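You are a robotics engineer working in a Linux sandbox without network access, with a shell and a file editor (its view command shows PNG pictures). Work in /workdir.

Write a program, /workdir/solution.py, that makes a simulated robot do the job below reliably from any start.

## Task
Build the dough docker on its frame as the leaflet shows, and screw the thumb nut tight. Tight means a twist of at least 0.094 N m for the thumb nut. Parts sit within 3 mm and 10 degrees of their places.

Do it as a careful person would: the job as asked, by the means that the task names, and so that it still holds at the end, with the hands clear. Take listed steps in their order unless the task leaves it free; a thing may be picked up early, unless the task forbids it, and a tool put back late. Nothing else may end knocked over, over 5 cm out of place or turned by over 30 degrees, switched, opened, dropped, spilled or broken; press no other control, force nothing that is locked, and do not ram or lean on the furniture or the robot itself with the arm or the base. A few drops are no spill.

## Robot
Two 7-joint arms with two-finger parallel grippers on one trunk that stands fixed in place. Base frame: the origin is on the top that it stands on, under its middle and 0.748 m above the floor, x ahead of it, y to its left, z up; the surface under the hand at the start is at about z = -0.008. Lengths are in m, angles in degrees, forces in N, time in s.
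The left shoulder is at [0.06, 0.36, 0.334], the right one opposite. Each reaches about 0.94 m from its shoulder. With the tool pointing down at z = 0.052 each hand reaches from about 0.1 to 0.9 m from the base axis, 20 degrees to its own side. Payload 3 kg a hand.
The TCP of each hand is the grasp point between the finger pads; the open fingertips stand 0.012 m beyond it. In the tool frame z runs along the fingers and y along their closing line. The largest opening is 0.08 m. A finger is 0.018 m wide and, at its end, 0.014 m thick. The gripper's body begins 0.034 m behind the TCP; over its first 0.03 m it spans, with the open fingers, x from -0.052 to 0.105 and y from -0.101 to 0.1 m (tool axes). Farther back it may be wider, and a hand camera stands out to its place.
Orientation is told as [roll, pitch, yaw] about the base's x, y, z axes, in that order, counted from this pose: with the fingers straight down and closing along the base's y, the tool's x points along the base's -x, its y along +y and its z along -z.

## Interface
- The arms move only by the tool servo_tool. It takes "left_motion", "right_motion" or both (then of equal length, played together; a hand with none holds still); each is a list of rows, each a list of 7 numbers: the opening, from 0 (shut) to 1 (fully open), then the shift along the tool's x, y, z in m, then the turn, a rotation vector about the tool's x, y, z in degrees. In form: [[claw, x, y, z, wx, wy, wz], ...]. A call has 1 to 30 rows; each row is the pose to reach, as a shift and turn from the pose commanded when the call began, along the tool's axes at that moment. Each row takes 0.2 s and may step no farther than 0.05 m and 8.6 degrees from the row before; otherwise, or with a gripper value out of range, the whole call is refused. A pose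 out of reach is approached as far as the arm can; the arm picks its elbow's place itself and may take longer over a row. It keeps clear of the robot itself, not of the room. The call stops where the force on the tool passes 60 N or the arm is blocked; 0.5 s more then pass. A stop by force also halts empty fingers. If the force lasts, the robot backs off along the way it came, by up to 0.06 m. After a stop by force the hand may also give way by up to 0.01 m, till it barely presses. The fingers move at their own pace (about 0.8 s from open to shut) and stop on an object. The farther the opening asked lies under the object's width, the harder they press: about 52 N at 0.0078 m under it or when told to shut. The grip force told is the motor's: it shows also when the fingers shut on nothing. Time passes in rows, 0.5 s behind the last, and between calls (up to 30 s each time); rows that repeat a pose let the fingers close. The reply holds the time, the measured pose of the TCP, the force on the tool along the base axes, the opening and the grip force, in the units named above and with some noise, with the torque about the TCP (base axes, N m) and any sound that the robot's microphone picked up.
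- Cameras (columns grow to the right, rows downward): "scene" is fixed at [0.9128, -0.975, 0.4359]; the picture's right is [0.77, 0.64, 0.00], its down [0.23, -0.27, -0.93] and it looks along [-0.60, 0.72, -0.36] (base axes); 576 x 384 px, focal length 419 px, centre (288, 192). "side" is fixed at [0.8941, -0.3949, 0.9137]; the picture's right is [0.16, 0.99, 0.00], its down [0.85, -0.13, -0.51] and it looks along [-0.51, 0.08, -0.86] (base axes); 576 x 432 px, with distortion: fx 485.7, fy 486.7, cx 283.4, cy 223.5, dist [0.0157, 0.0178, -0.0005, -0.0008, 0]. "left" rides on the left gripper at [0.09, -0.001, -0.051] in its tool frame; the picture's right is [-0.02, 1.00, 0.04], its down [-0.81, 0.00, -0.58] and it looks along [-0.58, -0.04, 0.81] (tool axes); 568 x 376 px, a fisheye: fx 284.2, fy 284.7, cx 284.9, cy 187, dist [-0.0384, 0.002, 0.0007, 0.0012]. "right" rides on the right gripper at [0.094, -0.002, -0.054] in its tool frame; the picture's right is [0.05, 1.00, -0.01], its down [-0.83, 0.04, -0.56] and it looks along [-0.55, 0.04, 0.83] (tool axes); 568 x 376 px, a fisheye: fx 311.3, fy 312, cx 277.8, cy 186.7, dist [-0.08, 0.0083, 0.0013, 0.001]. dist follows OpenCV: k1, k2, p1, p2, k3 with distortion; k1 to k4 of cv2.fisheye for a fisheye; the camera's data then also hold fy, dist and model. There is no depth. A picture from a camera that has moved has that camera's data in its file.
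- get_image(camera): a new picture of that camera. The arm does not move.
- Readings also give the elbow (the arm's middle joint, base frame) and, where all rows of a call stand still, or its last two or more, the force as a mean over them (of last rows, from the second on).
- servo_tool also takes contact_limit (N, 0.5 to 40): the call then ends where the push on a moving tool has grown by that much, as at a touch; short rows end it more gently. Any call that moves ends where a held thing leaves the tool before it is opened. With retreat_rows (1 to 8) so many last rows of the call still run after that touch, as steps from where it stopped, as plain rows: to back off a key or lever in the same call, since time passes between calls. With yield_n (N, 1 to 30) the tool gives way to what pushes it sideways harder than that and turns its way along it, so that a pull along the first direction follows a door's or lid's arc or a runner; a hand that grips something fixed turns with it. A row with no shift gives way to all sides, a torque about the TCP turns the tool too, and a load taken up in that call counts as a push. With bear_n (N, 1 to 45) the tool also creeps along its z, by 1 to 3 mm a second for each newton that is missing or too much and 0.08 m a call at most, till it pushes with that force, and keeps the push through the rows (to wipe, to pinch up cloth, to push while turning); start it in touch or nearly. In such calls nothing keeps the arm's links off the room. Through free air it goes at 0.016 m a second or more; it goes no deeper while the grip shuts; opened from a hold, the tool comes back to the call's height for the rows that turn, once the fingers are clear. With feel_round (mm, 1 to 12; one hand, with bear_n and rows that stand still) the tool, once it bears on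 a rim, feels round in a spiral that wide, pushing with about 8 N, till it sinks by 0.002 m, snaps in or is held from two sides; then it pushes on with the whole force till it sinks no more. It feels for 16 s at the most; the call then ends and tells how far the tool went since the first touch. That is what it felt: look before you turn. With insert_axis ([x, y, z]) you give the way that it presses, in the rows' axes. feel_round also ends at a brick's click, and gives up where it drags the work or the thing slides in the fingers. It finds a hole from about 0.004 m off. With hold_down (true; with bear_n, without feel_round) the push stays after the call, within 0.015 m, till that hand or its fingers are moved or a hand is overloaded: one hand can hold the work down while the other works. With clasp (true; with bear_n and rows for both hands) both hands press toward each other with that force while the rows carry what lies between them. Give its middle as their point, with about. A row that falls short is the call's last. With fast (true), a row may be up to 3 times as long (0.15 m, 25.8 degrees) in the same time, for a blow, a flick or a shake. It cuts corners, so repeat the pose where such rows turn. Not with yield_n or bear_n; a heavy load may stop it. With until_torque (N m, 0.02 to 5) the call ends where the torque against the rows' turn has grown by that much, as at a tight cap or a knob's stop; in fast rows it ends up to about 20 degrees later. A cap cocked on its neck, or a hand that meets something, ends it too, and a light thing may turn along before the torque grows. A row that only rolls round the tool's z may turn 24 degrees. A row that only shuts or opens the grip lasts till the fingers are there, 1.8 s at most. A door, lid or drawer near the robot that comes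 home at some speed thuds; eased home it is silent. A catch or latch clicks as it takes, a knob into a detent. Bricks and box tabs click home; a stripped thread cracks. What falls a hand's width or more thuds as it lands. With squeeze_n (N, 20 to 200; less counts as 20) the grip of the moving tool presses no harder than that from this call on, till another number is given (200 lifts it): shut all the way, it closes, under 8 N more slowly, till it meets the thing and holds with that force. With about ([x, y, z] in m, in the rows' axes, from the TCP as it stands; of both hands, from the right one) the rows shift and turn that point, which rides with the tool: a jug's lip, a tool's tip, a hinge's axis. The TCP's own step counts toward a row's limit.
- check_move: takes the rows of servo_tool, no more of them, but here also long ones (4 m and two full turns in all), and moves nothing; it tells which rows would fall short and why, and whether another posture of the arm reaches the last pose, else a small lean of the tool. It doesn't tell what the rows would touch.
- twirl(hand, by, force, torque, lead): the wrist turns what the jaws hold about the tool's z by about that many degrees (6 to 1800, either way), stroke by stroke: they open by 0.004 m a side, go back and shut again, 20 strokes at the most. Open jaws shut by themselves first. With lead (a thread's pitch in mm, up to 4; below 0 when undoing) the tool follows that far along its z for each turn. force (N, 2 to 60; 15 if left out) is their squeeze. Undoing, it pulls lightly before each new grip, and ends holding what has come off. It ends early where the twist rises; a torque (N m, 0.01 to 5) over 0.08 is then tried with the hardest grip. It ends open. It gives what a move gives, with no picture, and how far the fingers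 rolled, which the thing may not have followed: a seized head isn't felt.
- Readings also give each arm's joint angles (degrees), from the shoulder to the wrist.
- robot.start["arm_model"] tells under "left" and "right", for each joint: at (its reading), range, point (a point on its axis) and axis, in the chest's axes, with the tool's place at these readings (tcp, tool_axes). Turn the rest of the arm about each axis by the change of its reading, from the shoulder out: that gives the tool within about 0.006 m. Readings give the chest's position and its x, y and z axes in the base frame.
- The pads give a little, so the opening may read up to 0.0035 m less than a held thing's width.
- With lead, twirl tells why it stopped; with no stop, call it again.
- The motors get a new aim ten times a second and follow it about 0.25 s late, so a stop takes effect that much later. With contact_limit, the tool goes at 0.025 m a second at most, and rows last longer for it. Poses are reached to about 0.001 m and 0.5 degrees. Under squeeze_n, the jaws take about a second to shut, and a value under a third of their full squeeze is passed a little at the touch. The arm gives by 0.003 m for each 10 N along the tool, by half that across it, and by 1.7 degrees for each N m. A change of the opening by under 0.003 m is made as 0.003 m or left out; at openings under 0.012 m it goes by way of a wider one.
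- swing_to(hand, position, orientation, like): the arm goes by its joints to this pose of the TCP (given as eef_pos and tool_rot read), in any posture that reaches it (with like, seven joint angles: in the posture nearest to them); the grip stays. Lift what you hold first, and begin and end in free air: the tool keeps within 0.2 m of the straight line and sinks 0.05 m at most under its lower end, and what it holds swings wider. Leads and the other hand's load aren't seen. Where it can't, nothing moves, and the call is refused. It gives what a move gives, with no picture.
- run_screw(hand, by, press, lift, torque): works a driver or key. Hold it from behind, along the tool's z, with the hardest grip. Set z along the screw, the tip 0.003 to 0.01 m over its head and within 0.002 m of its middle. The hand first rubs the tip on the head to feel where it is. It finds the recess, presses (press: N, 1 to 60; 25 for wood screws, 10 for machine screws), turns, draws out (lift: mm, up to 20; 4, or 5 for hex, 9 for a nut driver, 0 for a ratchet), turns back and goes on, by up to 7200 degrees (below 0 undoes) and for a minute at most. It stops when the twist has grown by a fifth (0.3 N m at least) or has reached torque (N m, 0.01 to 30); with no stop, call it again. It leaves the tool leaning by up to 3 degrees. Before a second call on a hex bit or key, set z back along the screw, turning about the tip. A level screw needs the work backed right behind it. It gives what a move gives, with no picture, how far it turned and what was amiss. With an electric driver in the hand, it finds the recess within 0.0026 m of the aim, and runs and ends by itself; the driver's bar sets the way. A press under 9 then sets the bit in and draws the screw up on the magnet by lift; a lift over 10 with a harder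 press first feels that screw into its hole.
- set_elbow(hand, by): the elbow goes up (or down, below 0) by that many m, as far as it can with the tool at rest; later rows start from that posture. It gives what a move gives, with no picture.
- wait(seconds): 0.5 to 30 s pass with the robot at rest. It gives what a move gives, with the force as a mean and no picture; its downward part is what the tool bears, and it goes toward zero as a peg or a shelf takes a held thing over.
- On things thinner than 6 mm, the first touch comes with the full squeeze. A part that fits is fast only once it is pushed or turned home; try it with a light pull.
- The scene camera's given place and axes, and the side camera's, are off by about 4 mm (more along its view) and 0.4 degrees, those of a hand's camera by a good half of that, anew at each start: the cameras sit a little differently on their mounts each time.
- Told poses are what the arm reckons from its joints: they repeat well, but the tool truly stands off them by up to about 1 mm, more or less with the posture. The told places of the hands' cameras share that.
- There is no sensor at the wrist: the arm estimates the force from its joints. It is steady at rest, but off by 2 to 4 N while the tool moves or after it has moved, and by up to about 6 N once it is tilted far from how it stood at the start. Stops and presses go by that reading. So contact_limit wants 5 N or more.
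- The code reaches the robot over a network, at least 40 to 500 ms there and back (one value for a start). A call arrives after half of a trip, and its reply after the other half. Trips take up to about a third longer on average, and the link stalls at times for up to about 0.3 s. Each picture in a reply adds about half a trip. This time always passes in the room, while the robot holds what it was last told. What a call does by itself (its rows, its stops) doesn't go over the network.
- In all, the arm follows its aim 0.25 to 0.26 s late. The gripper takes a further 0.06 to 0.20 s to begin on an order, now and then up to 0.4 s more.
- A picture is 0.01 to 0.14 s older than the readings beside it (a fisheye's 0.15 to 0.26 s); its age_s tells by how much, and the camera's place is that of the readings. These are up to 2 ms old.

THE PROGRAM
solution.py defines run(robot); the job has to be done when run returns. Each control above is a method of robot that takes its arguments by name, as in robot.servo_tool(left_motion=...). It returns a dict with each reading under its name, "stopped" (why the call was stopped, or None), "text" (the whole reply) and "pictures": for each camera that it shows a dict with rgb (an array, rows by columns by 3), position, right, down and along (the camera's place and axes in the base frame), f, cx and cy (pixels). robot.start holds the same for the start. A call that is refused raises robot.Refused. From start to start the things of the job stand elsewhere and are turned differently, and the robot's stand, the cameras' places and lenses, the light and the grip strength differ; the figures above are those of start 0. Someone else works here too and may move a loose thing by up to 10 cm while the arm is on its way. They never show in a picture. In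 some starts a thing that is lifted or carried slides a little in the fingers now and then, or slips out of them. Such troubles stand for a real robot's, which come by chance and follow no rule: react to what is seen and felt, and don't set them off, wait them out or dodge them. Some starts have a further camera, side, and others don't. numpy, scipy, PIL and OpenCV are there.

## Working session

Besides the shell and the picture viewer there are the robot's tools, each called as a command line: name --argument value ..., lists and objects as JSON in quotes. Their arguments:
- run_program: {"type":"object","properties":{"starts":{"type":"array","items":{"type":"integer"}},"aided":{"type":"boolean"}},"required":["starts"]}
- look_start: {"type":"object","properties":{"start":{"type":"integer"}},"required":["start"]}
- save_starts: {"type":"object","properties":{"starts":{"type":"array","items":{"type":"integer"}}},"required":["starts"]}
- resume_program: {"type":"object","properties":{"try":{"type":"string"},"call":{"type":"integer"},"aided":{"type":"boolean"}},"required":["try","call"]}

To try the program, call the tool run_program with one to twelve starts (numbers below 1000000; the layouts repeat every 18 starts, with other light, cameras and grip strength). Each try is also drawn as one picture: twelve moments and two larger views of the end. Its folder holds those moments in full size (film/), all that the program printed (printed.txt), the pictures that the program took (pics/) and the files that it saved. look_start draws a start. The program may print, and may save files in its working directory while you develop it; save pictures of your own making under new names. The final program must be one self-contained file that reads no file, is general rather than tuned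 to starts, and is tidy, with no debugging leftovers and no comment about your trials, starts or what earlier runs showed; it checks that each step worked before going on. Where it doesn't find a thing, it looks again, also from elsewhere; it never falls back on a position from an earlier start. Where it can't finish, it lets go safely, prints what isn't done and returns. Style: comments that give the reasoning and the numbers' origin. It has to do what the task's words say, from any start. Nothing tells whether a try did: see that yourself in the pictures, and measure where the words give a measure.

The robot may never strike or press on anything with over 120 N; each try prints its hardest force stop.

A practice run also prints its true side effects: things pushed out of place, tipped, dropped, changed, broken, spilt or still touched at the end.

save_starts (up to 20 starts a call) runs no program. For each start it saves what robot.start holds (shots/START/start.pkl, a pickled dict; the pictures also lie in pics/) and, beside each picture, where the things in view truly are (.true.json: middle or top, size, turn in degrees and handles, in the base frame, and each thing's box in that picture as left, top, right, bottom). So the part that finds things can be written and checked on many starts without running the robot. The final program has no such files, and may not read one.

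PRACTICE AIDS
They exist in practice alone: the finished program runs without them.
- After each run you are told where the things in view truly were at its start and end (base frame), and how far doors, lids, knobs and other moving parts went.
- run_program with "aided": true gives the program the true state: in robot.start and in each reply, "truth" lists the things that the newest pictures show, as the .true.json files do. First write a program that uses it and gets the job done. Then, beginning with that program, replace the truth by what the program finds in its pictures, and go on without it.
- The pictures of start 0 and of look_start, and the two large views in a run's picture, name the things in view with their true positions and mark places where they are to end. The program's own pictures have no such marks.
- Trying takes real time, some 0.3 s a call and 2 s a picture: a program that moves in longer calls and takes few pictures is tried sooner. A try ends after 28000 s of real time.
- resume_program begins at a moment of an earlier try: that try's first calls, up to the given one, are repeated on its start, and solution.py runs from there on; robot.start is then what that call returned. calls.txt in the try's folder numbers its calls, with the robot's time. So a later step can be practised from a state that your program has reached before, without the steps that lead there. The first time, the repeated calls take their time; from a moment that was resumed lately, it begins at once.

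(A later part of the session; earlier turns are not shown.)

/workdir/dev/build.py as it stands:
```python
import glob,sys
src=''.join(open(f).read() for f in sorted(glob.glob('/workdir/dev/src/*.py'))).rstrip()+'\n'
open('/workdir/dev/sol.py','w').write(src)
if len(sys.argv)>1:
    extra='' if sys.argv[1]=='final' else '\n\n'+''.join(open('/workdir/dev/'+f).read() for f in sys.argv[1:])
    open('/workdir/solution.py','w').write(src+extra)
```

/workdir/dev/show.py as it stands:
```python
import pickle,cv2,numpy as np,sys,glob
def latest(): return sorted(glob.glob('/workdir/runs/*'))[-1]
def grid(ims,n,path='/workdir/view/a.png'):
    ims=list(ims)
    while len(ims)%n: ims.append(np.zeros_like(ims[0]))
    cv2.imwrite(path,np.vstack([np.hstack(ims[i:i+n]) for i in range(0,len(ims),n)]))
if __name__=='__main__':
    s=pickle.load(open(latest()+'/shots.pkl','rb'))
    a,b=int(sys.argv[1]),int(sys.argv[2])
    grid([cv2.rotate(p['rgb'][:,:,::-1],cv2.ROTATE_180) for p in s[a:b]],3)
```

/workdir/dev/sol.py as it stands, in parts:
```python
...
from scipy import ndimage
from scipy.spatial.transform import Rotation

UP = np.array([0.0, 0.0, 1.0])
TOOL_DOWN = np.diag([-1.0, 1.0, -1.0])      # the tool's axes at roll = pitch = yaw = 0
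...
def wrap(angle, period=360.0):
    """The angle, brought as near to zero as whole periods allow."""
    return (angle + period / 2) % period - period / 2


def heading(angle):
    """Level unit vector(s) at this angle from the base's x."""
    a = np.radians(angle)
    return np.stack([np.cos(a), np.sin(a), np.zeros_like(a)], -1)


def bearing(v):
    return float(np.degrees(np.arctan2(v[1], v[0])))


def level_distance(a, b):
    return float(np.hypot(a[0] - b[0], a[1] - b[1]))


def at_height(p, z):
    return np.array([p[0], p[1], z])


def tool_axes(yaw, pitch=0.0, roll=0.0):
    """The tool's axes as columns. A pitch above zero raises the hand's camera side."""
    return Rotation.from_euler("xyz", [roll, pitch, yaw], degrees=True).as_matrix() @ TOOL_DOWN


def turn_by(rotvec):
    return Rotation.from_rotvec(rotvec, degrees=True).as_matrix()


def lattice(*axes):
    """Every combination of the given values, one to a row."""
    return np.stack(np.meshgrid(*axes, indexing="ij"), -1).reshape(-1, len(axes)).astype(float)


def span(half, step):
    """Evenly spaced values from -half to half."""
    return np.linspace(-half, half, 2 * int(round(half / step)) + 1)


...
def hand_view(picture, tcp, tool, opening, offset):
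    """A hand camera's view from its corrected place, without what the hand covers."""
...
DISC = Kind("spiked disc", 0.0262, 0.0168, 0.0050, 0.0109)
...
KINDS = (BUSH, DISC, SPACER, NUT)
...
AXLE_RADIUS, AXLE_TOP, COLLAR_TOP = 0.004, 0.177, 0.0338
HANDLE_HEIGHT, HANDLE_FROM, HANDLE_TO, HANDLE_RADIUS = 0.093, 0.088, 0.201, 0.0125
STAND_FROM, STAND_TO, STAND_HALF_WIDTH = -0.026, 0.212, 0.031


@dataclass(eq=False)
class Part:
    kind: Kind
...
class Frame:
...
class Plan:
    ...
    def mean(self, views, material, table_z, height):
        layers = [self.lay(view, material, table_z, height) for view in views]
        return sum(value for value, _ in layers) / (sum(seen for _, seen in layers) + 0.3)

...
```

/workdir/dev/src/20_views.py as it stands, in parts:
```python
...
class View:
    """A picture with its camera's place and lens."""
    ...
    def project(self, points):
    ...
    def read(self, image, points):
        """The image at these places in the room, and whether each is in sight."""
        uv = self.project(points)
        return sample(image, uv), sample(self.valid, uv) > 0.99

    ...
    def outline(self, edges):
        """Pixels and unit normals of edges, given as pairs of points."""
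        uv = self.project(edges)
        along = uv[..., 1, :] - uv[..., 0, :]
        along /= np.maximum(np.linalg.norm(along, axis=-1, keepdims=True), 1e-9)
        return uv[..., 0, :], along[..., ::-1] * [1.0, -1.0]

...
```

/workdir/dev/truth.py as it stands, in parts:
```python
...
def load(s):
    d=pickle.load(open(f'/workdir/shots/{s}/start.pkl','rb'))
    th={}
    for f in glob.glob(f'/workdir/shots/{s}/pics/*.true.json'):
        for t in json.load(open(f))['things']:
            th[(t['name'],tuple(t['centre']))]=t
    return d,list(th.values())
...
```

View /workdir/view/a.png

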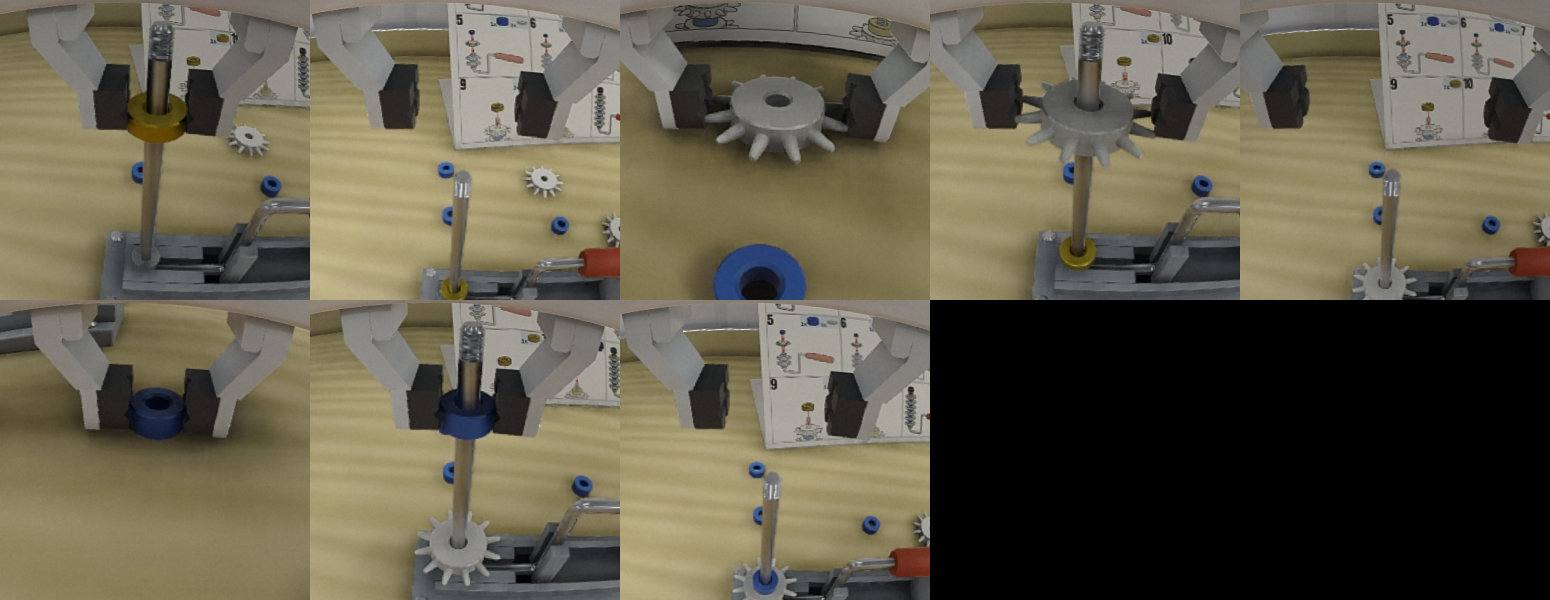

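```bash
cd /workdir/dev; python3 -c "
import pickle,cv2,numpy as np
from show import *
s=pickle.load(open('../runs/005_start10/shots.pkl','rb'))
ims=[]
for i in (0,3,6,9,2,5,8,11):
    im=cv2.rotate(s[i]['rgb'][:,:,::-1],cv2.ROTATE_180)
    y=115 if i%3==0 else 60
    ims.append(cv2.resize(im[y:y+120,215:365],None,fx=2.6,fy=2.6,interpolation=cv2.INTER_CUBIC))
grid(ims,4)
"
```

```text
(no output)
```

View /workdir/view/a.png

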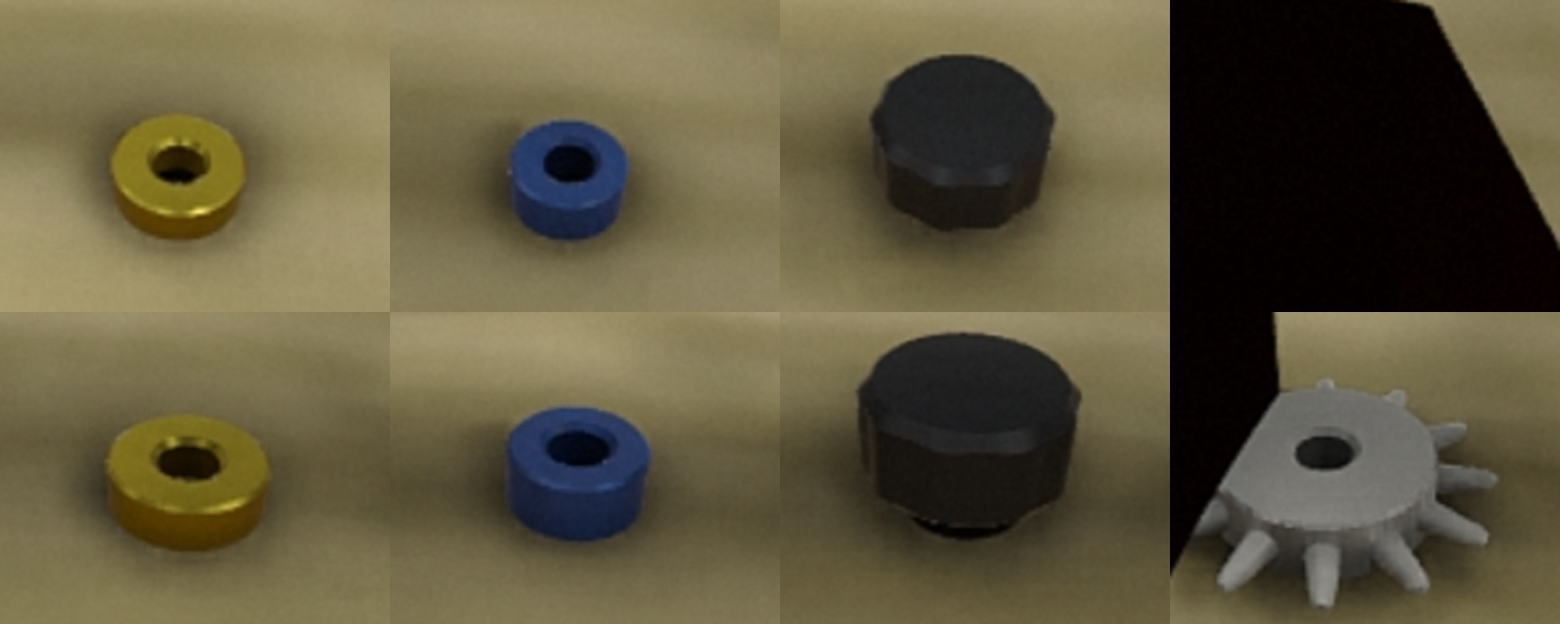

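```bash
cd /workdir/dev; python3 - <<'E'
import re
s=open('src/10_geometry.py').read()
s=s.replace('''    return Rotation.from_euler("xyz", [roll, pitch, yaw], degrees=True).as_matrix() @ TOOL_DOWN
''','''    angles = np.stack(np.broadcast_arrays(roll, pitch, yaw), -1)
    return Rotation.from_euler("xyz", angles, degrees=True).as_matrix() @ TOOL_DOWN
''')
s=s.replace('''def bearing(v):
    return float(np.degrees(np.arctan2(v[1], v[0])))


def level_distance(a, b):
    return float(np.hypot(a[0] - b[0], a[1] - b[1]))
''','''def bearing(v):
    return np.degrees(np.arctan2(v[..., 1], v[..., 0]))


def level_distance(a, b):
    return np.linalg.norm(np.asarray(a)[..., :2] - np.asarray(b)[..., :2], axis=-1)


def unit(v):
    return v / np.maximum(np.linalg.norm(v, axis=-1, keepdims=True), 1e-9)
''')
s+='''def filled(low, high, step):
    """Points all through a box, at most this far apart."""
    return lattice(*[np.linspace(a, b, int(np.ceil((b - a) / step)) + 1) for a, b in zip(low, high)])


def placed(points, origin, yaw):
    """Points given in a thing's own level axes, in the base frame."""
    return origin + points @ turn_by(yaw * UP).T


'''
open('src/10_geometry.py','w').write(s)
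s=open('src/20_views.py').read()
s=s.replace('''        along = uv[..., 1, :] - uv[..., 0, :]
        along /= np.maximum(np.linalg.norm(along, axis=-1, keepdims=True), 1e-9)
''','''        along = unit(uv[..., 1, :] - uv[..., 0, :])
''')
open('src/20_views.py','w').write(s)
E
cat > src/60_arm.py <<'E'
# ---------------------------------------------------------------------------
# The arms. A pose is [x, y, z, yaw, pitch]; its yaw is not wrapped, so that it
# also tells how far the wrist is wound.
# ---------------------------------------------------------------------------

FULL_OPENING = 0.08
FINGERTIP, FINGER_HALF_WIDTH = 0.0124, 0.009
# From the arm model: the wrist's middle lies behind the grasp point and beside the tool's axis.
WRIST_BACK, WRIST_ASIDE, UPPER_ARM, FOREARM = 0.207, 0.088, 0.3266, 0.3928


def pose_at(place, yaw, pitch=0.0):
    return np.array([*place[:3], yaw, pitch], float)


def shifted(pose, by):
    """The pose, moved along its own tool axes."""
    return pose_at(pose[:3] + tool_axes(*pose[3:]) @ by, *pose[3:])


def steps_between(poses, length, angle):
    """Poses along the lines from one pose to the next, no farther apart than this."""
    steps = []
    for a, b in zip(poses, poses[1:]):
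        count = max(np.linalg.norm(b[:3] - a[:3]) / length, np.linalg.norm(b[3:] - a[3:]) / angle, 1)
        steps.extend(np.linspace(a, b, int(np.ceil(count)) + 1)[1:])
    return np.array(steps)


class Arm:
    """One arm with its hand and camera."""

    def __init__(self, robot, side):
        self.robot, self.side = robot, side
        model = robot.start["arm_model"][side]
        self.shoulder = np.add(robot.start["chest position"], model["point"][0])
        # The last joint turns against the yaw. This is its middle, as a yaw from the arm's own bearing.
        self.unwound = -float(np.mean(model["range"][6]))
        self.opening = FULL_OPENING     # as asked; self.width is as measured
        self.offset = None              # of the camera
        self.parked = False
        self.note(robot.start)
        self.resync()

    def note(self, reply):
        self.tcp = np.array(reply[self.side + "_eef_pos"], float)
        self.angles = np.array(reply[self.side + "_tool_rot"][::-1], float)
        self.tool = tool_axes(*self.angles)
        self.force = np.array(reply[self.side + "_force"], float)
        self.width = reply[self.side + "_grip_width"]
        return reply

    def resync(self):
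        """Rows count from the pose last commanded, which no reading gives: take the measured one for it."""
        middle = self.easy_yaw(self.tcp)
        self.pose = pose_at(self.tcp, middle + wrap(self.angles[0] - middle), self.angles[1])
        self.aimed_axes = self.tool

    def easy_yaw(self, place):
        """The yaw that leaves the wrist in the middle of its range at this place."""
        return bearing(place[..., :3] - self.shoulder) + self.unwound

    def posture(self, poses):
        """Where the wrist and the elbow stand at these poses, with the elbow up."""
        along = tool_axes(poses[:, 3], poses[:, 4])[:, :, 2]
        behind = poses[:, :3] - WRIST_BACK * along
        inward = heading(bearing(self.shoulder - behind))
        wrist = behind + WRIST_ASIDE * unit(inward - np.sum(inward * along, 1, keepdims=True) * along)
        line = wrist - self.shoulder
        length = np.linalg.norm(line, axis=1, keepdims=True)
        ahead = np.clip((length ** 2 + UPPER_ARM ** 2 - FOREARM ** 2) / (2 * length), -UPPER_ARM, UPPER_ARM)
        upward = unit(UP - line * line[:, 2:] / length ** 2)
        return wrist, self.shoulder + ahead * unit(line) + np.sqrt(UPPER_ARM ** 2 - ahead ** 2) * upward

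    def may_reach(self, poses):
        """A quick test by the ranges of the elbow and the last joint; can_follow has the last word."""
        length = np.linalg.norm(self.posture(poses)[0] - self.shoulder, axis=1)
        return (length > 0.21) & (length < 0.712) & (np.abs(poses[:, 3] - self.easy_yaw(poses)) < 145)

    def rows(self, poses):
        rows, turn = [], np.zeros(3)
        for pose in poses:
            nearest = Rotation.from_matrix(self.aimed_axes.T @ tool_axes(*pose[3:])).as_rotvec(degrees=True)
            # Past half a turn, the short way round would wind the wrist the wrong way.
            turn = min((nearest, nearest - 360 * unit(nearest)), key=lambda way: np.linalg.norm(way - turn))
            shift = self.aimed_axes.T @ (pose[:3] - self.pose[:3])
            rows.append([float(value) for value in (self.opening / FULL_OPENING, *shift, *turn)])
        return {self.side + "_motion": rows}

    def can_follow(self, poses):
        """Whether the robot says that the arm gets through these poses, clear of itself."""
        steps = steps_between([self.pose, *poses], 0.12, 45)
        steps = steps[np.linspace(0, len(steps) - 1, min(len(steps), 30)).round().astype(int)]
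        return "every row is in reach" in self.robot.check_move(**self.rows(steps))["text"]

    def move(self, *poses, step=0.045, **options):
        """Go through these poses. True if the hand got there without being stopped."""
        steps = steps_between([self.pose, *poses, poses[-1]], step, 8.0)
        for batch in np.array_split(steps, -(-len(steps) // 21)):       # 21 rows stay under half a turn
            reply = self.note(self.robot.servo_tool(**self.rows(batch), **options))
            self.pose, self.aimed_axes = batch[-1], tool_axes(*batch[-1, 3:])
            short = (np.linalg.norm(self.tcp - self.pose[:3]) > 0.006
                     or np.linalg.norm(self.tool - self.aimed_axes) > 0.08)
            if reply["stopped"] or short:
                self.resync()
                return False
        return True

    def set_fingers(self, opening, **options):
        """Open or shut the fingers with the hand at rest."""
        self.opening = float(np.clip(opening, 0.0, FULL_OPENING))
        return self.note(self.robot.servo_tool(**self.rows([self.pose] * 3), **options))

    def picture(self):
        return self.robot.get_image(camera=self.side)["pictures"][self.side]

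    def look(self):
        return hand_view(self.picture(), self.tcp, self.tool, self.width, self.offset)


E
cat > src/70_room.py <<'E'
# ---------------------------------------------------------------------------
# Keeping clear of the room. The robot avoids only itself, so the hand, wrist
# and forearm are tested here against all that the cameras have found.
# ---------------------------------------------------------------------------

# The hand as boxes in the tool frame (measured in the fixed cameras' pictures).
HAND_BOXES = np.array([
    [(-0.022, -0.103, -0.100), (0.022, 0.103, -0.034)],     # palm
    [(-0.033, -0.045, -0.100), (0.033, 0.045, -0.034)],     # its thicker middle
    [(-0.054, -0.023, -0.080), (-0.030, 0.023, -0.040)],    # plug
    [(0.068, -0.022, -0.085), (0.115, 0.022, -0.040)],      # camera
    [(0.020, -0.020, -0.105), (0.095, 0.020, -0.070)],      # its bracket
    [(-0.045, -0.045, -0.290), (0.045, 0.045, -0.100)]])    # the arm's last link
HOVER = 0.06            # from here the hand's camera looks straight at the grasp point's goal
CARRY = 0.235           # over the table: a held disc passes the tallest axle by 3 cm


class Room:
    """All that is known of the bench."""

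    def __init__(self, table_z):
        self.table_z = table_z
        self.frame = self.leaflet = self.wall = None
        self.loose = []         # parts on the table
        self.stacked = []       # kinds on the axle

    def stack_top(self):
        return self.table_z + self.frame.scale * (COLLAR_TOP + sum(kind.height for kind in self.stacked))

    def obstacles(self, without):
        """Points on everything but the table and one part, and how far to keep from each.
        The margins cover how well each thing's place is known and how sparse its points are."""
        k = self.frame.scale
        stand = np.vstack([filled(low, high, 0.012) for low, high in (
            ((STAND_FROM, -STAND_HALF_WIDTH, 0.009), (STAND_TO, STAND_HALF_WIDTH, 0.009)),
            ((-0.018, -0.018, 0.021), (0.2, 0.018, 0.021)),                         # its rim
            ((0.05, -0.018, 0.03), (0.07, 0.018, 0.062)),                           # its fork
            ((0.148, -0.021, 0.03), (0.172, 0.021, 0.106)),                         # its cradle
            ((0.055, -HANDLE_RADIUS, 0.082), (HANDLE_TO, HANDLE_RADIUS, 0.106)))])  # the handle
        circle = heading(np.arange(0, 360, 20))
        rod = filled((0, 0, COLLAR_TOP), (0, 0, AXLE_TOP), 0.01)
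        stack = [DISC.radius * circle + point for point in rod if self.table_z + k * point[2] < self.stack_top()]
        groups = [(placed(k * np.vstack([stand, *stack]), self.frame.foot, self.frame.yaw), 0.004),
                  (self.frame.foot + k * rod, 0.011)]
        groups += [(part.place + k * (part.kind.radius * circle + part.kind.height * UP), 0.001)
                   for part in self.loose if part is not without]
        if self.leaflet:
            # A card that leans back on a prop; its depth and height go with its width.
            foot, facing, width = self.leaflet
            up, across = filled((0, -0.5), (1, 0.5), 0.04).T
            card = np.stack([-LEAFLET_DEPTH * up, across, LEAFLET_HEIGHT * up], 1)
            prop = np.stack([np.full_like(up, -LEAFLET_DEPTH), across, LEAFLET_HEIGHT * up], 1)
            groups.append((placed(width * np.vstack([card, prop[::2]]), foot, facing), 0.012))
        if self.wall:
            wall = filled((0, -0.9, 0), (0, 0.9, 1.0), 0.04)
            duct = filled((0.05, -0.9, 0.19), (0.05, 0.9, 0.28), 0.03)
            groups.append((placed(np.vstack([wall, duct]), *self.wall), 0.04))
        return (np.vstack([points for points, _ in groups]),
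                np.hstack([np.full(len(points), margin) for points, margin in groups]))

    def clearance(self, arm, poses, opening, without=None):
        """For each pose, the least room between the arm and an obstacle's margin."""
        all_points, all_margins = self.obstacles(without)
        inner = opening / 2
        fingers = np.array([[(-0.009, inner, -0.006), (0.009, inner + 0.015, FINGERTIP)],
                            [(-0.011, inner, -0.034), (0.011, inner + 0.029, -0.006)]])
        boxes = np.concatenate([HAND_BOXES, fingers, fingers * [1, -1, 1]])
        middles, halves = boxes.mean(1), np.abs(boxes[:, 1] - boxes[:, 0]) / 2
        result = []
        for pose, axes, wrist, elbow in zip(poses, tool_axes(poses[:, 3], poses[:, 4]), *arm.posture(poses)):
            # Wrist and forearm as balls of 6 cm; the wrist's motor bulges out to the arm's left.
            balls = np.vstack([np.linspace(wrist, elbow, 6), (wrist + pose[:3] - WRIST_BACK * axes[:, 2]) / 2,
                               wrist + 0.075 * heading(bearing(wrist - arm.shoulder) + 90)])
            room = (cdist(all_points, balls).min(1) - 0.06 - all_margins).min()
            local = (all_points - pose[:3]) @ axes
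            near = (np.abs(local - [0, 0, -0.14]) < [0.18, 0.18, 0.22]).all(1)
            outside = np.abs(local[near, None] - middles) - halves
            gaps = np.linalg.norm(np.maximum(outside, 0), axis=2) + np.minimum(outside.max(2), 0)
            result.append((gaps.min(1) - all_margins[near]).min(initial=min(room, 0.05)))
        return np.array(result)

    def routes(self, arm, goal, without=None):
        """Ways to a pose that keep clear of the room: up, across and down, or straight if it is near."""
        def lifted(pose, z):
            """Upright over a pose, as near as the arm comes to that with ease."""
            reach = np.clip(level_distance(pose, arm.shoulder), 0.31, 0.76)
            place = arm.shoulder + reach * heading(bearing(pose[:3] - arm.shoulder))
            return pose_at(at_height(place, max(z, pose[2])), pose[3])

        def round_the_shoulder(a, b):
            t = np.linspace(0, 1, 7)[1:-1]
            reach, way = (np.interp(t, [0, 1], ends) for ends in (
                level_distance([a, b], arm.shoulder), bearing(np.array([a, b])[:, :3] - arm.shoulder)))
            poses = a + t[:, None] * (b - a)
            poses[:, :2] = (arm.shoulder + reach[:, None] * heading(way))[:, :2]
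            return poses

        ways = [[goal]] if np.linalg.norm(goal[:3] - arm.pose[:3]) < 0.12 else []
        for height in (CARRY, CARRY + 0.1):
            a, b = (lifted(pose, self.table_z + height) for pose in (arm.pose, goal))
            # A corner is named twice, since the arm lags its aim and would cut it.
            ways += [[a, a, b, b, goal], [a, a, *round_the_shoulder(a, b), b, b, goal]]
        for way in ways:
            poses = steps_between([arm.pose, arm.pose, *way], 0.015, 8.0)
            if arm.may_reach(poses)[len(poses) // 4:].all():
                room = self.clearance(arm, poses, arm.width, without)
                # Where the hand stands too close already, it may leave, but come no closer.
                if room.min() >= min(0.0, room[0] - 0.001):
                    yield way


def grip_pose(place, yaw, pitch):
    """The pose that grips a part here, with the fingers' lowest corner 1.5 mm over the table."""
    lean = np.radians(abs(pitch))
    return pose_at(place + (FINGERTIP * np.cos(lean) + FINGER_HALF_WIDTH * np.sin(lean) + 0.0015) * UP, yaw, pitch)


def opening_for(kind):
    """9 mm to spare at either side of a part."""
    return 2 * kind.radius + 0.018


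def grips(room, arm, part, pitches):
    """Poses in which an arm can get at a part, each with its cost in mm of room given up.

    The lean is about the fingers' closing line, so the pads stay upright; it lets the
    hand stand away from the handle, the leaflet or the arm's own base.
    """
    middle = arm.easy_yaw(part.place)
    if part.spikes is None:
        yaws = middle + span(135, 15)
    else:       # each pad bears on two of a disc's twelve spikes
        yaws = middle + wrap(part.spikes + 15 - middle, 30) + span(150, 30)
    found = []
    for yaw, pitch in lattice(yaws, pitches):
        grip = grip_pose(part.place, yaw, pitch)
        way_in = np.linspace(grip, shifted(grip, [0, 0, -HOVER]), 4)
        if arm.may_reach(way_in).all():
            spare = room.clearance(arm, way_in, opening_for(part.kind), part).min()
            if spare >= 0:
                cost = (1000 * max(0.012 - spare, 0) + 0.01 * abs(yaw - middle) + 0.015 * abs(yaw - arm.pose[3])
                        + (8 + 0.05 * abs(pitch) if pitch else 0))
                found.append((cost, grip))
    return found


E
sed -i 's/^from scipy.spatial.transform import Rotation/from scipy.spatial.distance import cdist\nfrom scipy.spatial.transform import Rotation/' src/10_geometry.py
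python3 - <<'E'
s=open('/workdir/dev/src/40_find.py').read()
s=s.replace('''STAND_FROM, STAND_TO, STAND_HALF_WIDTH = -0.026, 0.212, 0.031
''','''STAND_FROM, STAND_TO, STAND_HALF_WIDTH = -0.026, 0.212, 0.031

# The leaflet's card, in shares of its width: how far its top edge lies behind and over its foot.
LEAFLET_DEPTH, LEAFLET_HEIGHT = 0.44, 0.632
''')
open('/workdir/dev/src/40_find.py','w').write(s)
E
python3 build.py; python3 - <<'E'
from sol import *; from truth import *; from show import grid
ims=[]
for s in (0,3,10,5):
  d,th=load(s); lf=[t for t in th if t['name']=='leaflet'][0]; W=lf['size'][0]; fc=lf['yaw']-90
  foot=at_height(np.array(lf['centre'])+heading(fc)*lf['size'][1]/2,lf['foot_top_z'][0])
  p=d['pictures']['scene']; v=View(p); im=p['rgb'][:,:,::-1].copy()
  c=placed(W*np.array([[0,-.5,0],[0,.5,0],[-.44,.5,.632],[-.44,-.5,.632]]),foot,fc)
  cv2.polylines(im,[v.project(c).round().astype(np.int32)],True,(0,255,0),1); ims.append(im)
grid(ims,2)
E
```

```text
(no output)
```

View /workdir/view/a.png

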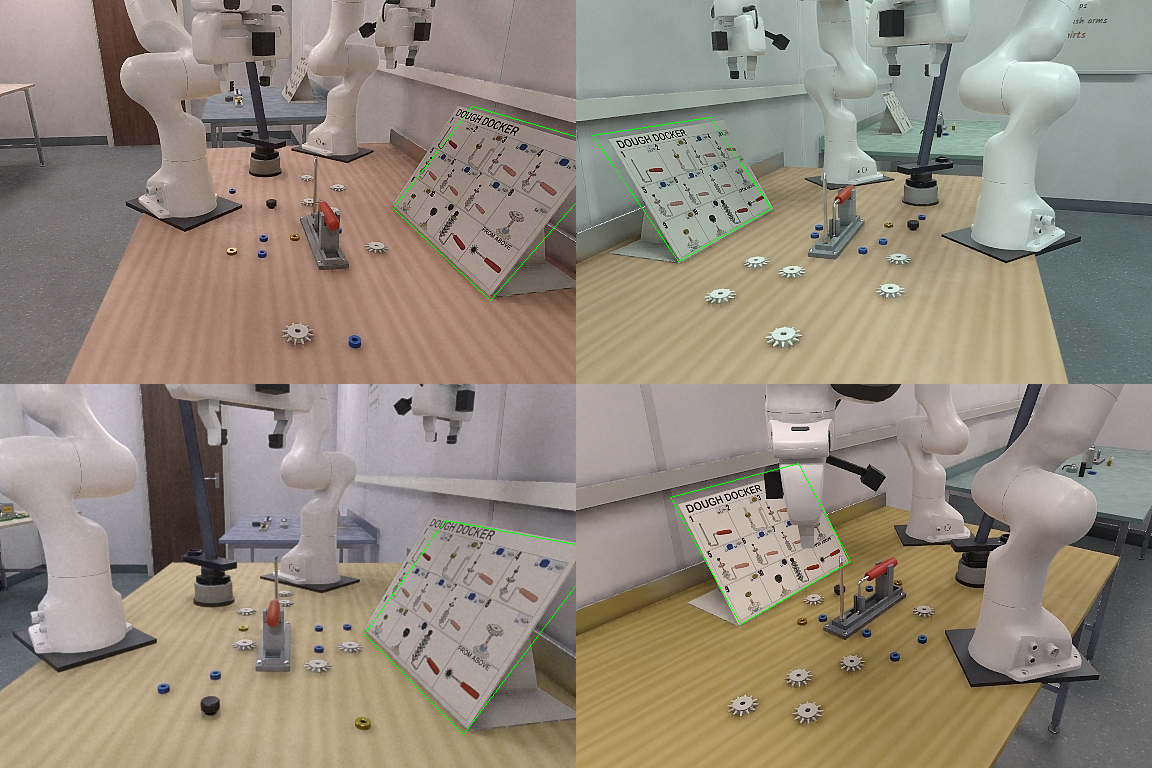

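```bash
cd /workdir/dev; sed -i 's/LEAFLET_DEPTH, LEAFLET_HEIGHT = 0.44, 0.632/LEAFLET_DEPTH, LEAFLET_HEIGHT = 0.365, 0.632/' src/40_find.py; python3 build.py
cat > truthroom.py <<'E'
def room_from_truth(th):
    fr=[t for t in th if t['name']=='docker frame'][0]; lf=[t for t in th if t['name']=='leaflet'][0]
    z=lf['foot_top_z'][0]; k=fr['size'][0]/.2105
    room=Room(z); room.frame=Frame(at_height(np.array(fr['centre'])-heading(fr['yaw'])*.0958*k,z),fr['yaw'],k)
    fc=lf['yaw']-90; foot=at_height(np.array(lf['centre'])+heading(fc)*lf['size'][1]/2,z)
    room.leaflet=(foot,fc,lf['size'][0]); wf=round(fc/45)*45
    room.wall=(at_height(np.array(lf['centre'])-.14*heading(wf),z),wf)
    room.loose=[Part(K,at_height(t['centre'],z),t['yaw'] if K is DISC else None) for t in th for K in KINDS if K.name==t['name']]
    return room
E
cat > t_plan.py <<'E'
from sol import *; from truth import *; import sys,time
exec(open('truthroom.py').read())
class Rb: pass
for s in range(18):
    d,th=load(s); r=Rb(); r.start=d; room=room_from_truth(th); arms=[Arm(r,x) for x in('left','right')]
    t0=time.time(); out=[]
    for p in room.loose:
        res=[]
        for a in arms:
            g=grips(room,a,p,[0]) or grips(room,a,p,[15,28,40,-15])
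            res.append('-' if not g else '%d/%.0f'%(min(g,key=lambda e:e[0])[1][4],min(c for c,_ in g)))
        out.append((res,[round(float(level_distance(p.place,a.shoulder)),2) for a in arms],p.kind.name[-4:]))
    ra=[round(float(level_distance(room.frame.foot,a.shoulder)),2) for a in arms]
    n=[sum(o[0][i].startswith('0') for o in out) for i in(0,1)]; m=int(np.argmax(n))
    print(s,'axle r',ra,'upright',n,len(out),round(time.time()-t0,1),[o for o in out if not o[0][m].startswith('0')])
E
python3 t_plan.py
```

```text
0 axle r [0.66, 0.34] upright [7, 8] 14 2.8 [(['-', '15/9'], [0.85, 0.27], 'bush'), (['-', '-'], [0.69, 0.4], 'acer'), (['0/0', '40/12'], [0.56, 0.16], 'acer'), (['-15/10', '15/9'], [0.77, 0.27], 'acer'), (['-', '-'], [0.74, 0.32], 'bush'), (['0/0', '28/10'], [0.59, 0.22], ' nut')]
1 axle r [0.4, 0.64] upright [7, 7] 14 2.8 [(['28/13', '0/1'], [0.27, 0.49], 'bush'), (['-', '-'], [0.43, 0.45], 'acer'), (['28/10', '0/1'], [0.2, 0.53], 'acer'), (['15/9', '0/1'], [0.23, 0.73], 'acer'), (['28/10', '0/1'], [0.22, 0.64], 'acer'), (['15/10', '0/2'], [0.28, 0.66], 'disc'), (['28/10', '0/3'], [0.48, 0.58], 'bush')]
2 axle r [0.62, 0.38] upright [9, 9] 14 2.2 [(['28/21', '-15/18'], [0.65, 0.45], 'acer'), (['-', '0/0'], [0.9, 0.44], 'acer'), (['-', '0/1'], [0.89, 0.3], 'acer'), (['-', '15/11'], [0.84, 0.29], 'acer'), (['-15/12', '28/10'], [0.83, 0.22], 'disc')]
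3 axle r [0.4, 0.67] upright [7, 7] 14 3.2 [(['40/20', '0/2'], [0.27, 0.52], 'bush'), (['40/21', '-15/21'], [0.43, 0.52], 'acer'), (['-', '-15/21'], [0.43, 0.58], 'acer'), (['15/14', '0/2'], [0.27, 0.63], 'acer'), (['15/9', '0/1'], [0.28, 0.74], 'disc'), (['15/10', '0/1'], [0.23, 0.5], 'acer'), (['28/10', '0/1'], [0.21, 0.56], ' nut')]
4 axle r [0.56, 0.37] upright [10, 7] 14 2.9 [(['28/20', '0/11'], [0.79, 0.5], 'acer'), (['-', '0/1'], [0.89, 0.66], 'acer'), (['-', '0/1'], [0.84, 0.44], 'disc'), (['28/12', '15/16'], [0.64, 0.28], ' nut')]
5 axle r [0.36, 0.67] upright [6, 9] 14 3.9 [(['0/1', '-'], [0.54, 0.97], 'disc'), (['-', '-15/21'], [0.3, 0.67], 'acer'), (['0/1', '-'], [0.43, 0.86], 'disc'), (['-15/23', '-15/22'], [0.41, 0.47], 'acer'), (['0/1', '-'], [0.43, 0.94], 'disc')]
6 axle r [0.58, 0.34] upright [8, 10] 14 2.4 [(['0/5', '15/9'], [0.73, 0.25], 'acer'), (['-15/9', '28/10'], [0.8, 0.2], 'disc'), (['0/0', '28/11'], [0.6, 0.19], 'disc'), (['-', '-'], [0.68, 0.41], 'bush')]
7 axle r [0.34, 0.78] upright [10, 8] 14 1.5 [(['15/10', '-'], [0.25, 0.92], 'disc'), (['15/10', '-15/10'], [0.23, 0.83], 'disc'), (['40/19', '0/2'], [0.27, 0.78], 'bush'), (['28/10', '0/1'], [0.2, 0.68], ' nut')]
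8 axle r [0.41, 0.66] upright [9, 7] 14 2.8 [(['15/9', '0/1'], [0.51, 0.58], 'disc'), (['-', '-'], [0.43, 0.45], 'acer'), (['28/10', '0/1'], [0.22, 0.55], 'disc'), (['28/10', '0/1'], [0.22, 0.51], 'acer'), (['-', '-'], [0.38, 0.45], 'bush')]
9 axle r [0.69, 0.4] upright [7, 11] 14 2.2 [(['-15/17', '40/13'], [0.8, 0.53], 'bush'), (['40/24', '-15/18'], [0.75, 0.36], 'acer'), (['0/0', '15/9'], [0.68, 0.24], 'disc')]
10 axle r [0.46, 0.39] upright [8, 11] 14 3.0 [(['0/6', '-15/17'], [0.56, 0.47], 'acer'), (['0/2', '28/10'], [0.44, 0.48], 'acer'), (['-15/21', '-'], [0.57, 0.32], 'disc')]
11 axle r [0.66, 0.4] upright [7, 11] 14 1.7 [(['-', '-15/18'], [0.85, 0.58], 'disc'), (['0/0', '15/10'], [0.53, 0.28], 'disc'), (['0/1', '15/10'], [0.6, 0.48], ' nut')]
12 axle r [0.67, 0.32] upright [9, 8] 14 2.3 [(['-', '0/0'], [0.98, 0.51], 'acer'), (['-', '15/21'], [0.86, 0.48], 'acer'), (['-', '0/0'], [1.01, 0.58], 'disc'), (['-15/10', '40/19'], [0.74, 0.22], 'disc'), (['-', '0/1'], [0.95, 0.6], 'disc')]
13 axle r [0.7, 0.3] upright [8, 7] 14 2.4 [(['28/21', '0/2'], [0.86, 0.44], 'bush'), (['-', '0/0'], [1.02, 0.49], 'acer'), (['-', '40/13'], [0.84, 0.23], 'acer'), (['-', '0/0'], [0.92, 0.44], 'acer'), (['-', '-'], [0.92, 0.33], 'acer'), (['-', '-'], [0.85, 0.35], 'bush')]
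14 axle r [0.42, 0.77] upright [8, 9] 14 2.0 [(['0/1', '-'], [0.46, 0.89], 'acer'), (['0/1', '-'], [0.53, 1.01], 'disc'), (['0/1', '-'], [0.59, 0.99], 'acer'), (['40/19', '-15/11'], [0.47, 0.72], 'disc'), (['15/10', '28/14'], [0.25, 0.86], 'disc')]
15 axle r [0.65, 0.37] upright [6, 8] 14 2.5 [(['-15/17', '-15/15'], [0.77, 0.36], 'acer'), (['-15/19', '40/21'], [0.69, 0.45], 'disc'), (['0/0', '28/10'], [0.57, 0.19], 'acer'), (['-15/9', '15/9'], [0.82, 0.22], 'acer'), (['0/0', '28/10'], [0.67, 0.22], 'acer'), (['0/0', '15/10'], [0.52, 0.28], 'disc')]
16 axle r [0.59, 0.34] upright [8, 5] 14 2.7 [(['-', '0/0'], [0.91, 0.42], 'bush'), (['28/12', '15/10'], [0.86, 0.28], 'acer'), (['-', '0/1'], [0.9, 0.31], 'acer'), (['-15/10', '15/10'], [0.7, 0.26], 'disc'), (['-15/9', '15/9'], [0.8, 0.28], 'acer'), (['15/9', '0/1'], [0.28, 0.44], 'disc')]
17 axle r [0.62, 0.38] upright [7, 8] 14 2.7 [(['0/0', '15/10'], [0.47, 0.27], 'disc'), (['-', '-'], [0.62, 0.43], 'acer'), (['0/0', '15/10'], [0.58, 0.5], 'disc'), (['-15/9', '15/10'], [0.67, 0.28], 'disc'), (['0/0', '40/11'], [0.72, 0.13], 'disc'), (['-', '-'], [0.85, 0.5], 'bush')]
```

```bash
cd /workdir/dev; cat > t_plan2.py <<'E'
from sol import *; from truth import *; import sys,time
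exec(open('truthroom.py').read())
class Rb: pass
for s in range(18):
    d,th=load(s); r=Rb(); r.start=d; room=room_from_truth(th); arms=[Arm(r,x) for x in('left','right')]
    a=min(arms,key=lambda a:level_distance(a.shoulder,room.frame.foot))
    for p in room.loose:
        uv=(p.place-room.frame.foot)@turn_by(room.frame.yaw*UP)
        if abs(uv[1])>.075 or not -.06<uv[0]<.25: continue
        o=[]
        for pitch in (0,15,28,40,-12,-20):
            best=(-1,0)
            for yaw in room.frame.yaw+np.arange(0,360,15):
                if p.kind is DISC: yaw+=wrap(p.spikes+15-yaw,30)
                g=grip_pose(p.place,yaw,pitch); w=np.linspace(g,shifted(g,[0,0,-HOVER]),4)
                best=max(best,(room.clearance(a,w,opening_for(p.kind)-.006,p).min(),yaw-room.frame.yaw))
            o.append('%d:%.0f@%d'%(pitch,best[0]*1e3,best[1]))
        print(s,p.kind.name[-4:],(uv[:2]*1e3).round(),'r%.2f'%level_distance(a.shoulder,p.place),*o)
E
python3 t_plan2.py
```

```text
0 acer [45. 48.] r0.40 0:-16@285 15:-6@75 28:-6@75 40:-7@105 -12:-9@255 -20:-3@270
0 bush [ 67. -58.] r0.32 0:-12@90 15:-16@90 28:-14@300 40:-1@270 -12:0@90 -20:7@90
1 acer [179.  65.] r0.43 0:-8@285 15:-14@120 28:-2@15 40:0@120 -12:-2@225 -20:1@240
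1 acer [249.  45.] r0.42 0:5@180 15:14@345 28:12@345 40:12@345 -12:13@165 -20:19@210
2 acer [-8. 63.] r0.45 0:-16@75 15:-8@120 28:-3@165 40:3@60 -12:1@270 -20:11@285
3 acer [ 21. -75.] r0.33 0:7@105 15:-6@210 28:0@210 40:7@210 -12:16@105 -20:15@105
3 acer [141.  68.] r0.43 0:-7@240 15:-16@270 28:-10@45 40:2@45 -12:0@240 -20:6@270
3 acer [85. 58.] r0.43 0:-12@300 15:-17@270 28:-15@135 40:-3@90 -12:-3@255 -20:7@270
3 bush [246.  38.] r0.41 0:-1@255 15:10@345 28:10@345 40:10@345 -12:9@165 -20:14@210
4 acer [240.  57.] r0.50 0:2@195 15:10@90 28:8@90 40:8@90 -12:12@225 -20:18@225
5 acer [ 15. -59.] r0.30 0:-4@45 15:-4@255 28:-4@255 40:-2@240 -12:3@90 -20:9@90
5 acer [193.  67.] r0.41 0:-7@285 15:-12@30 28:-2@15 40:-1@15 -12:-1@210 -20:6@255
5 acer [ 3. 66.] r0.42 0:-27@345 15:-12@120 28:-2@165 40:2@120 -12:-10@270 -20:10@270
6 bush [108.  49.] r0.41 0:-32@330 15:-18@90 28:-20@105 40:-10@135 -12:-9@270 -20:-1@270
7 bush [-26. -73.] r0.27 0:12@75 15:11@285 28:11@285 40:11@285 -12:22@75 -20:25@90
8 acer [197.  53.] r0.43 0:-9@105 15:-6@105 28:-6@0 40:-1@75 -12:-4@255 -20:2@270
8 bush [223.   5.] r0.38 0:-13@210 15:-8@45 28:-6@315 40:-6@60 -12:-11@225 -20:-6@180
9 acer [ 43. -63.] r0.36 0:-8@285 15:-8@285 28:-8@285 40:3@300 -12:0@75 -20:9@90
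10 disc [ 90. -60.] r0.32 0:-10@106 15:-17@76 28:-12@226 40:1@256 -12:-0@76 -20:4@76
10 bush [ -8. -73.] r0.32 0:8@90 15:3@195 28:6@195 40:10@300 -12:18@90 -20:26@90
11 acer [-42. -56.] r0.34 0:4@60 15:8@270 28:6@270 40:6@270 -12:14@60 -20:17@60
11 disc [215.  64.] r0.58 0:-1@218 15:-8@98 28:-8@8 40:1@38 -12:6@248 -20:13@248
12 acer [207.  60.] r0.48 0:-4@105 15:-2@105 28:-2@120 40:1@120 -12:3@255 -20:9@270
13 acer [237. -10.] r0.33 0:-13@180 15:-10@45 28:-6@45 40:-5@45 -12:-10@120 -20:-4@180
13 bush [133.  56.] r0.35 0:-14@255 15:-22@60 28:-18@45 40:-4@45 -12:-4@255 -20:-2@255
14 disc [30. 72.] r0.47 0:-12@248 15:-13@98 28:-10@98 40:5@68 -12:-8@308 -20:2@278
15 acer [110. -65.] r0.36 0:-5@90 15:-16@75 28:-12@315 40:0@270 -12:5@90 -20:9@105
15 disc [60. 61.] r0.45 0:-10@273 15:-13@63 28:-11@63 40:2@93 -12:2@273 -20:9@273
15 bush [222.  72.] r0.54 0:10@210 15:13@105 28:17@105 40:16@105 -12:20@240 -20:26@240
17 acer [16. 43.] r0.43 0:-31@15 15:-10@105 28:-7@105 40:-6@135 -12:-13@300 -20:-5@270
17 bush [235. -19.] r0.50 0:-14@195 15:-6@285 28:-6@285 40:-6@285 -12:-9@210 -20:-6@105
```

```bash
cd /workdir/dev; python3 -c "
import pickle,cv2,numpy as np
from show import *
s=pickle.load(open('../runs/006_start10/shots.pkl','rb'))
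grid([cv2.resize(cv2.rotate(s[i]['rgb'][:,:,::-1],cv2.ROTATE_180),None,fx=1.5,fy=1.5,interpolation=cv2.INTER_CUBIC) for i in (0,7,8,6)],2)
"
```

```text
(no output)
```

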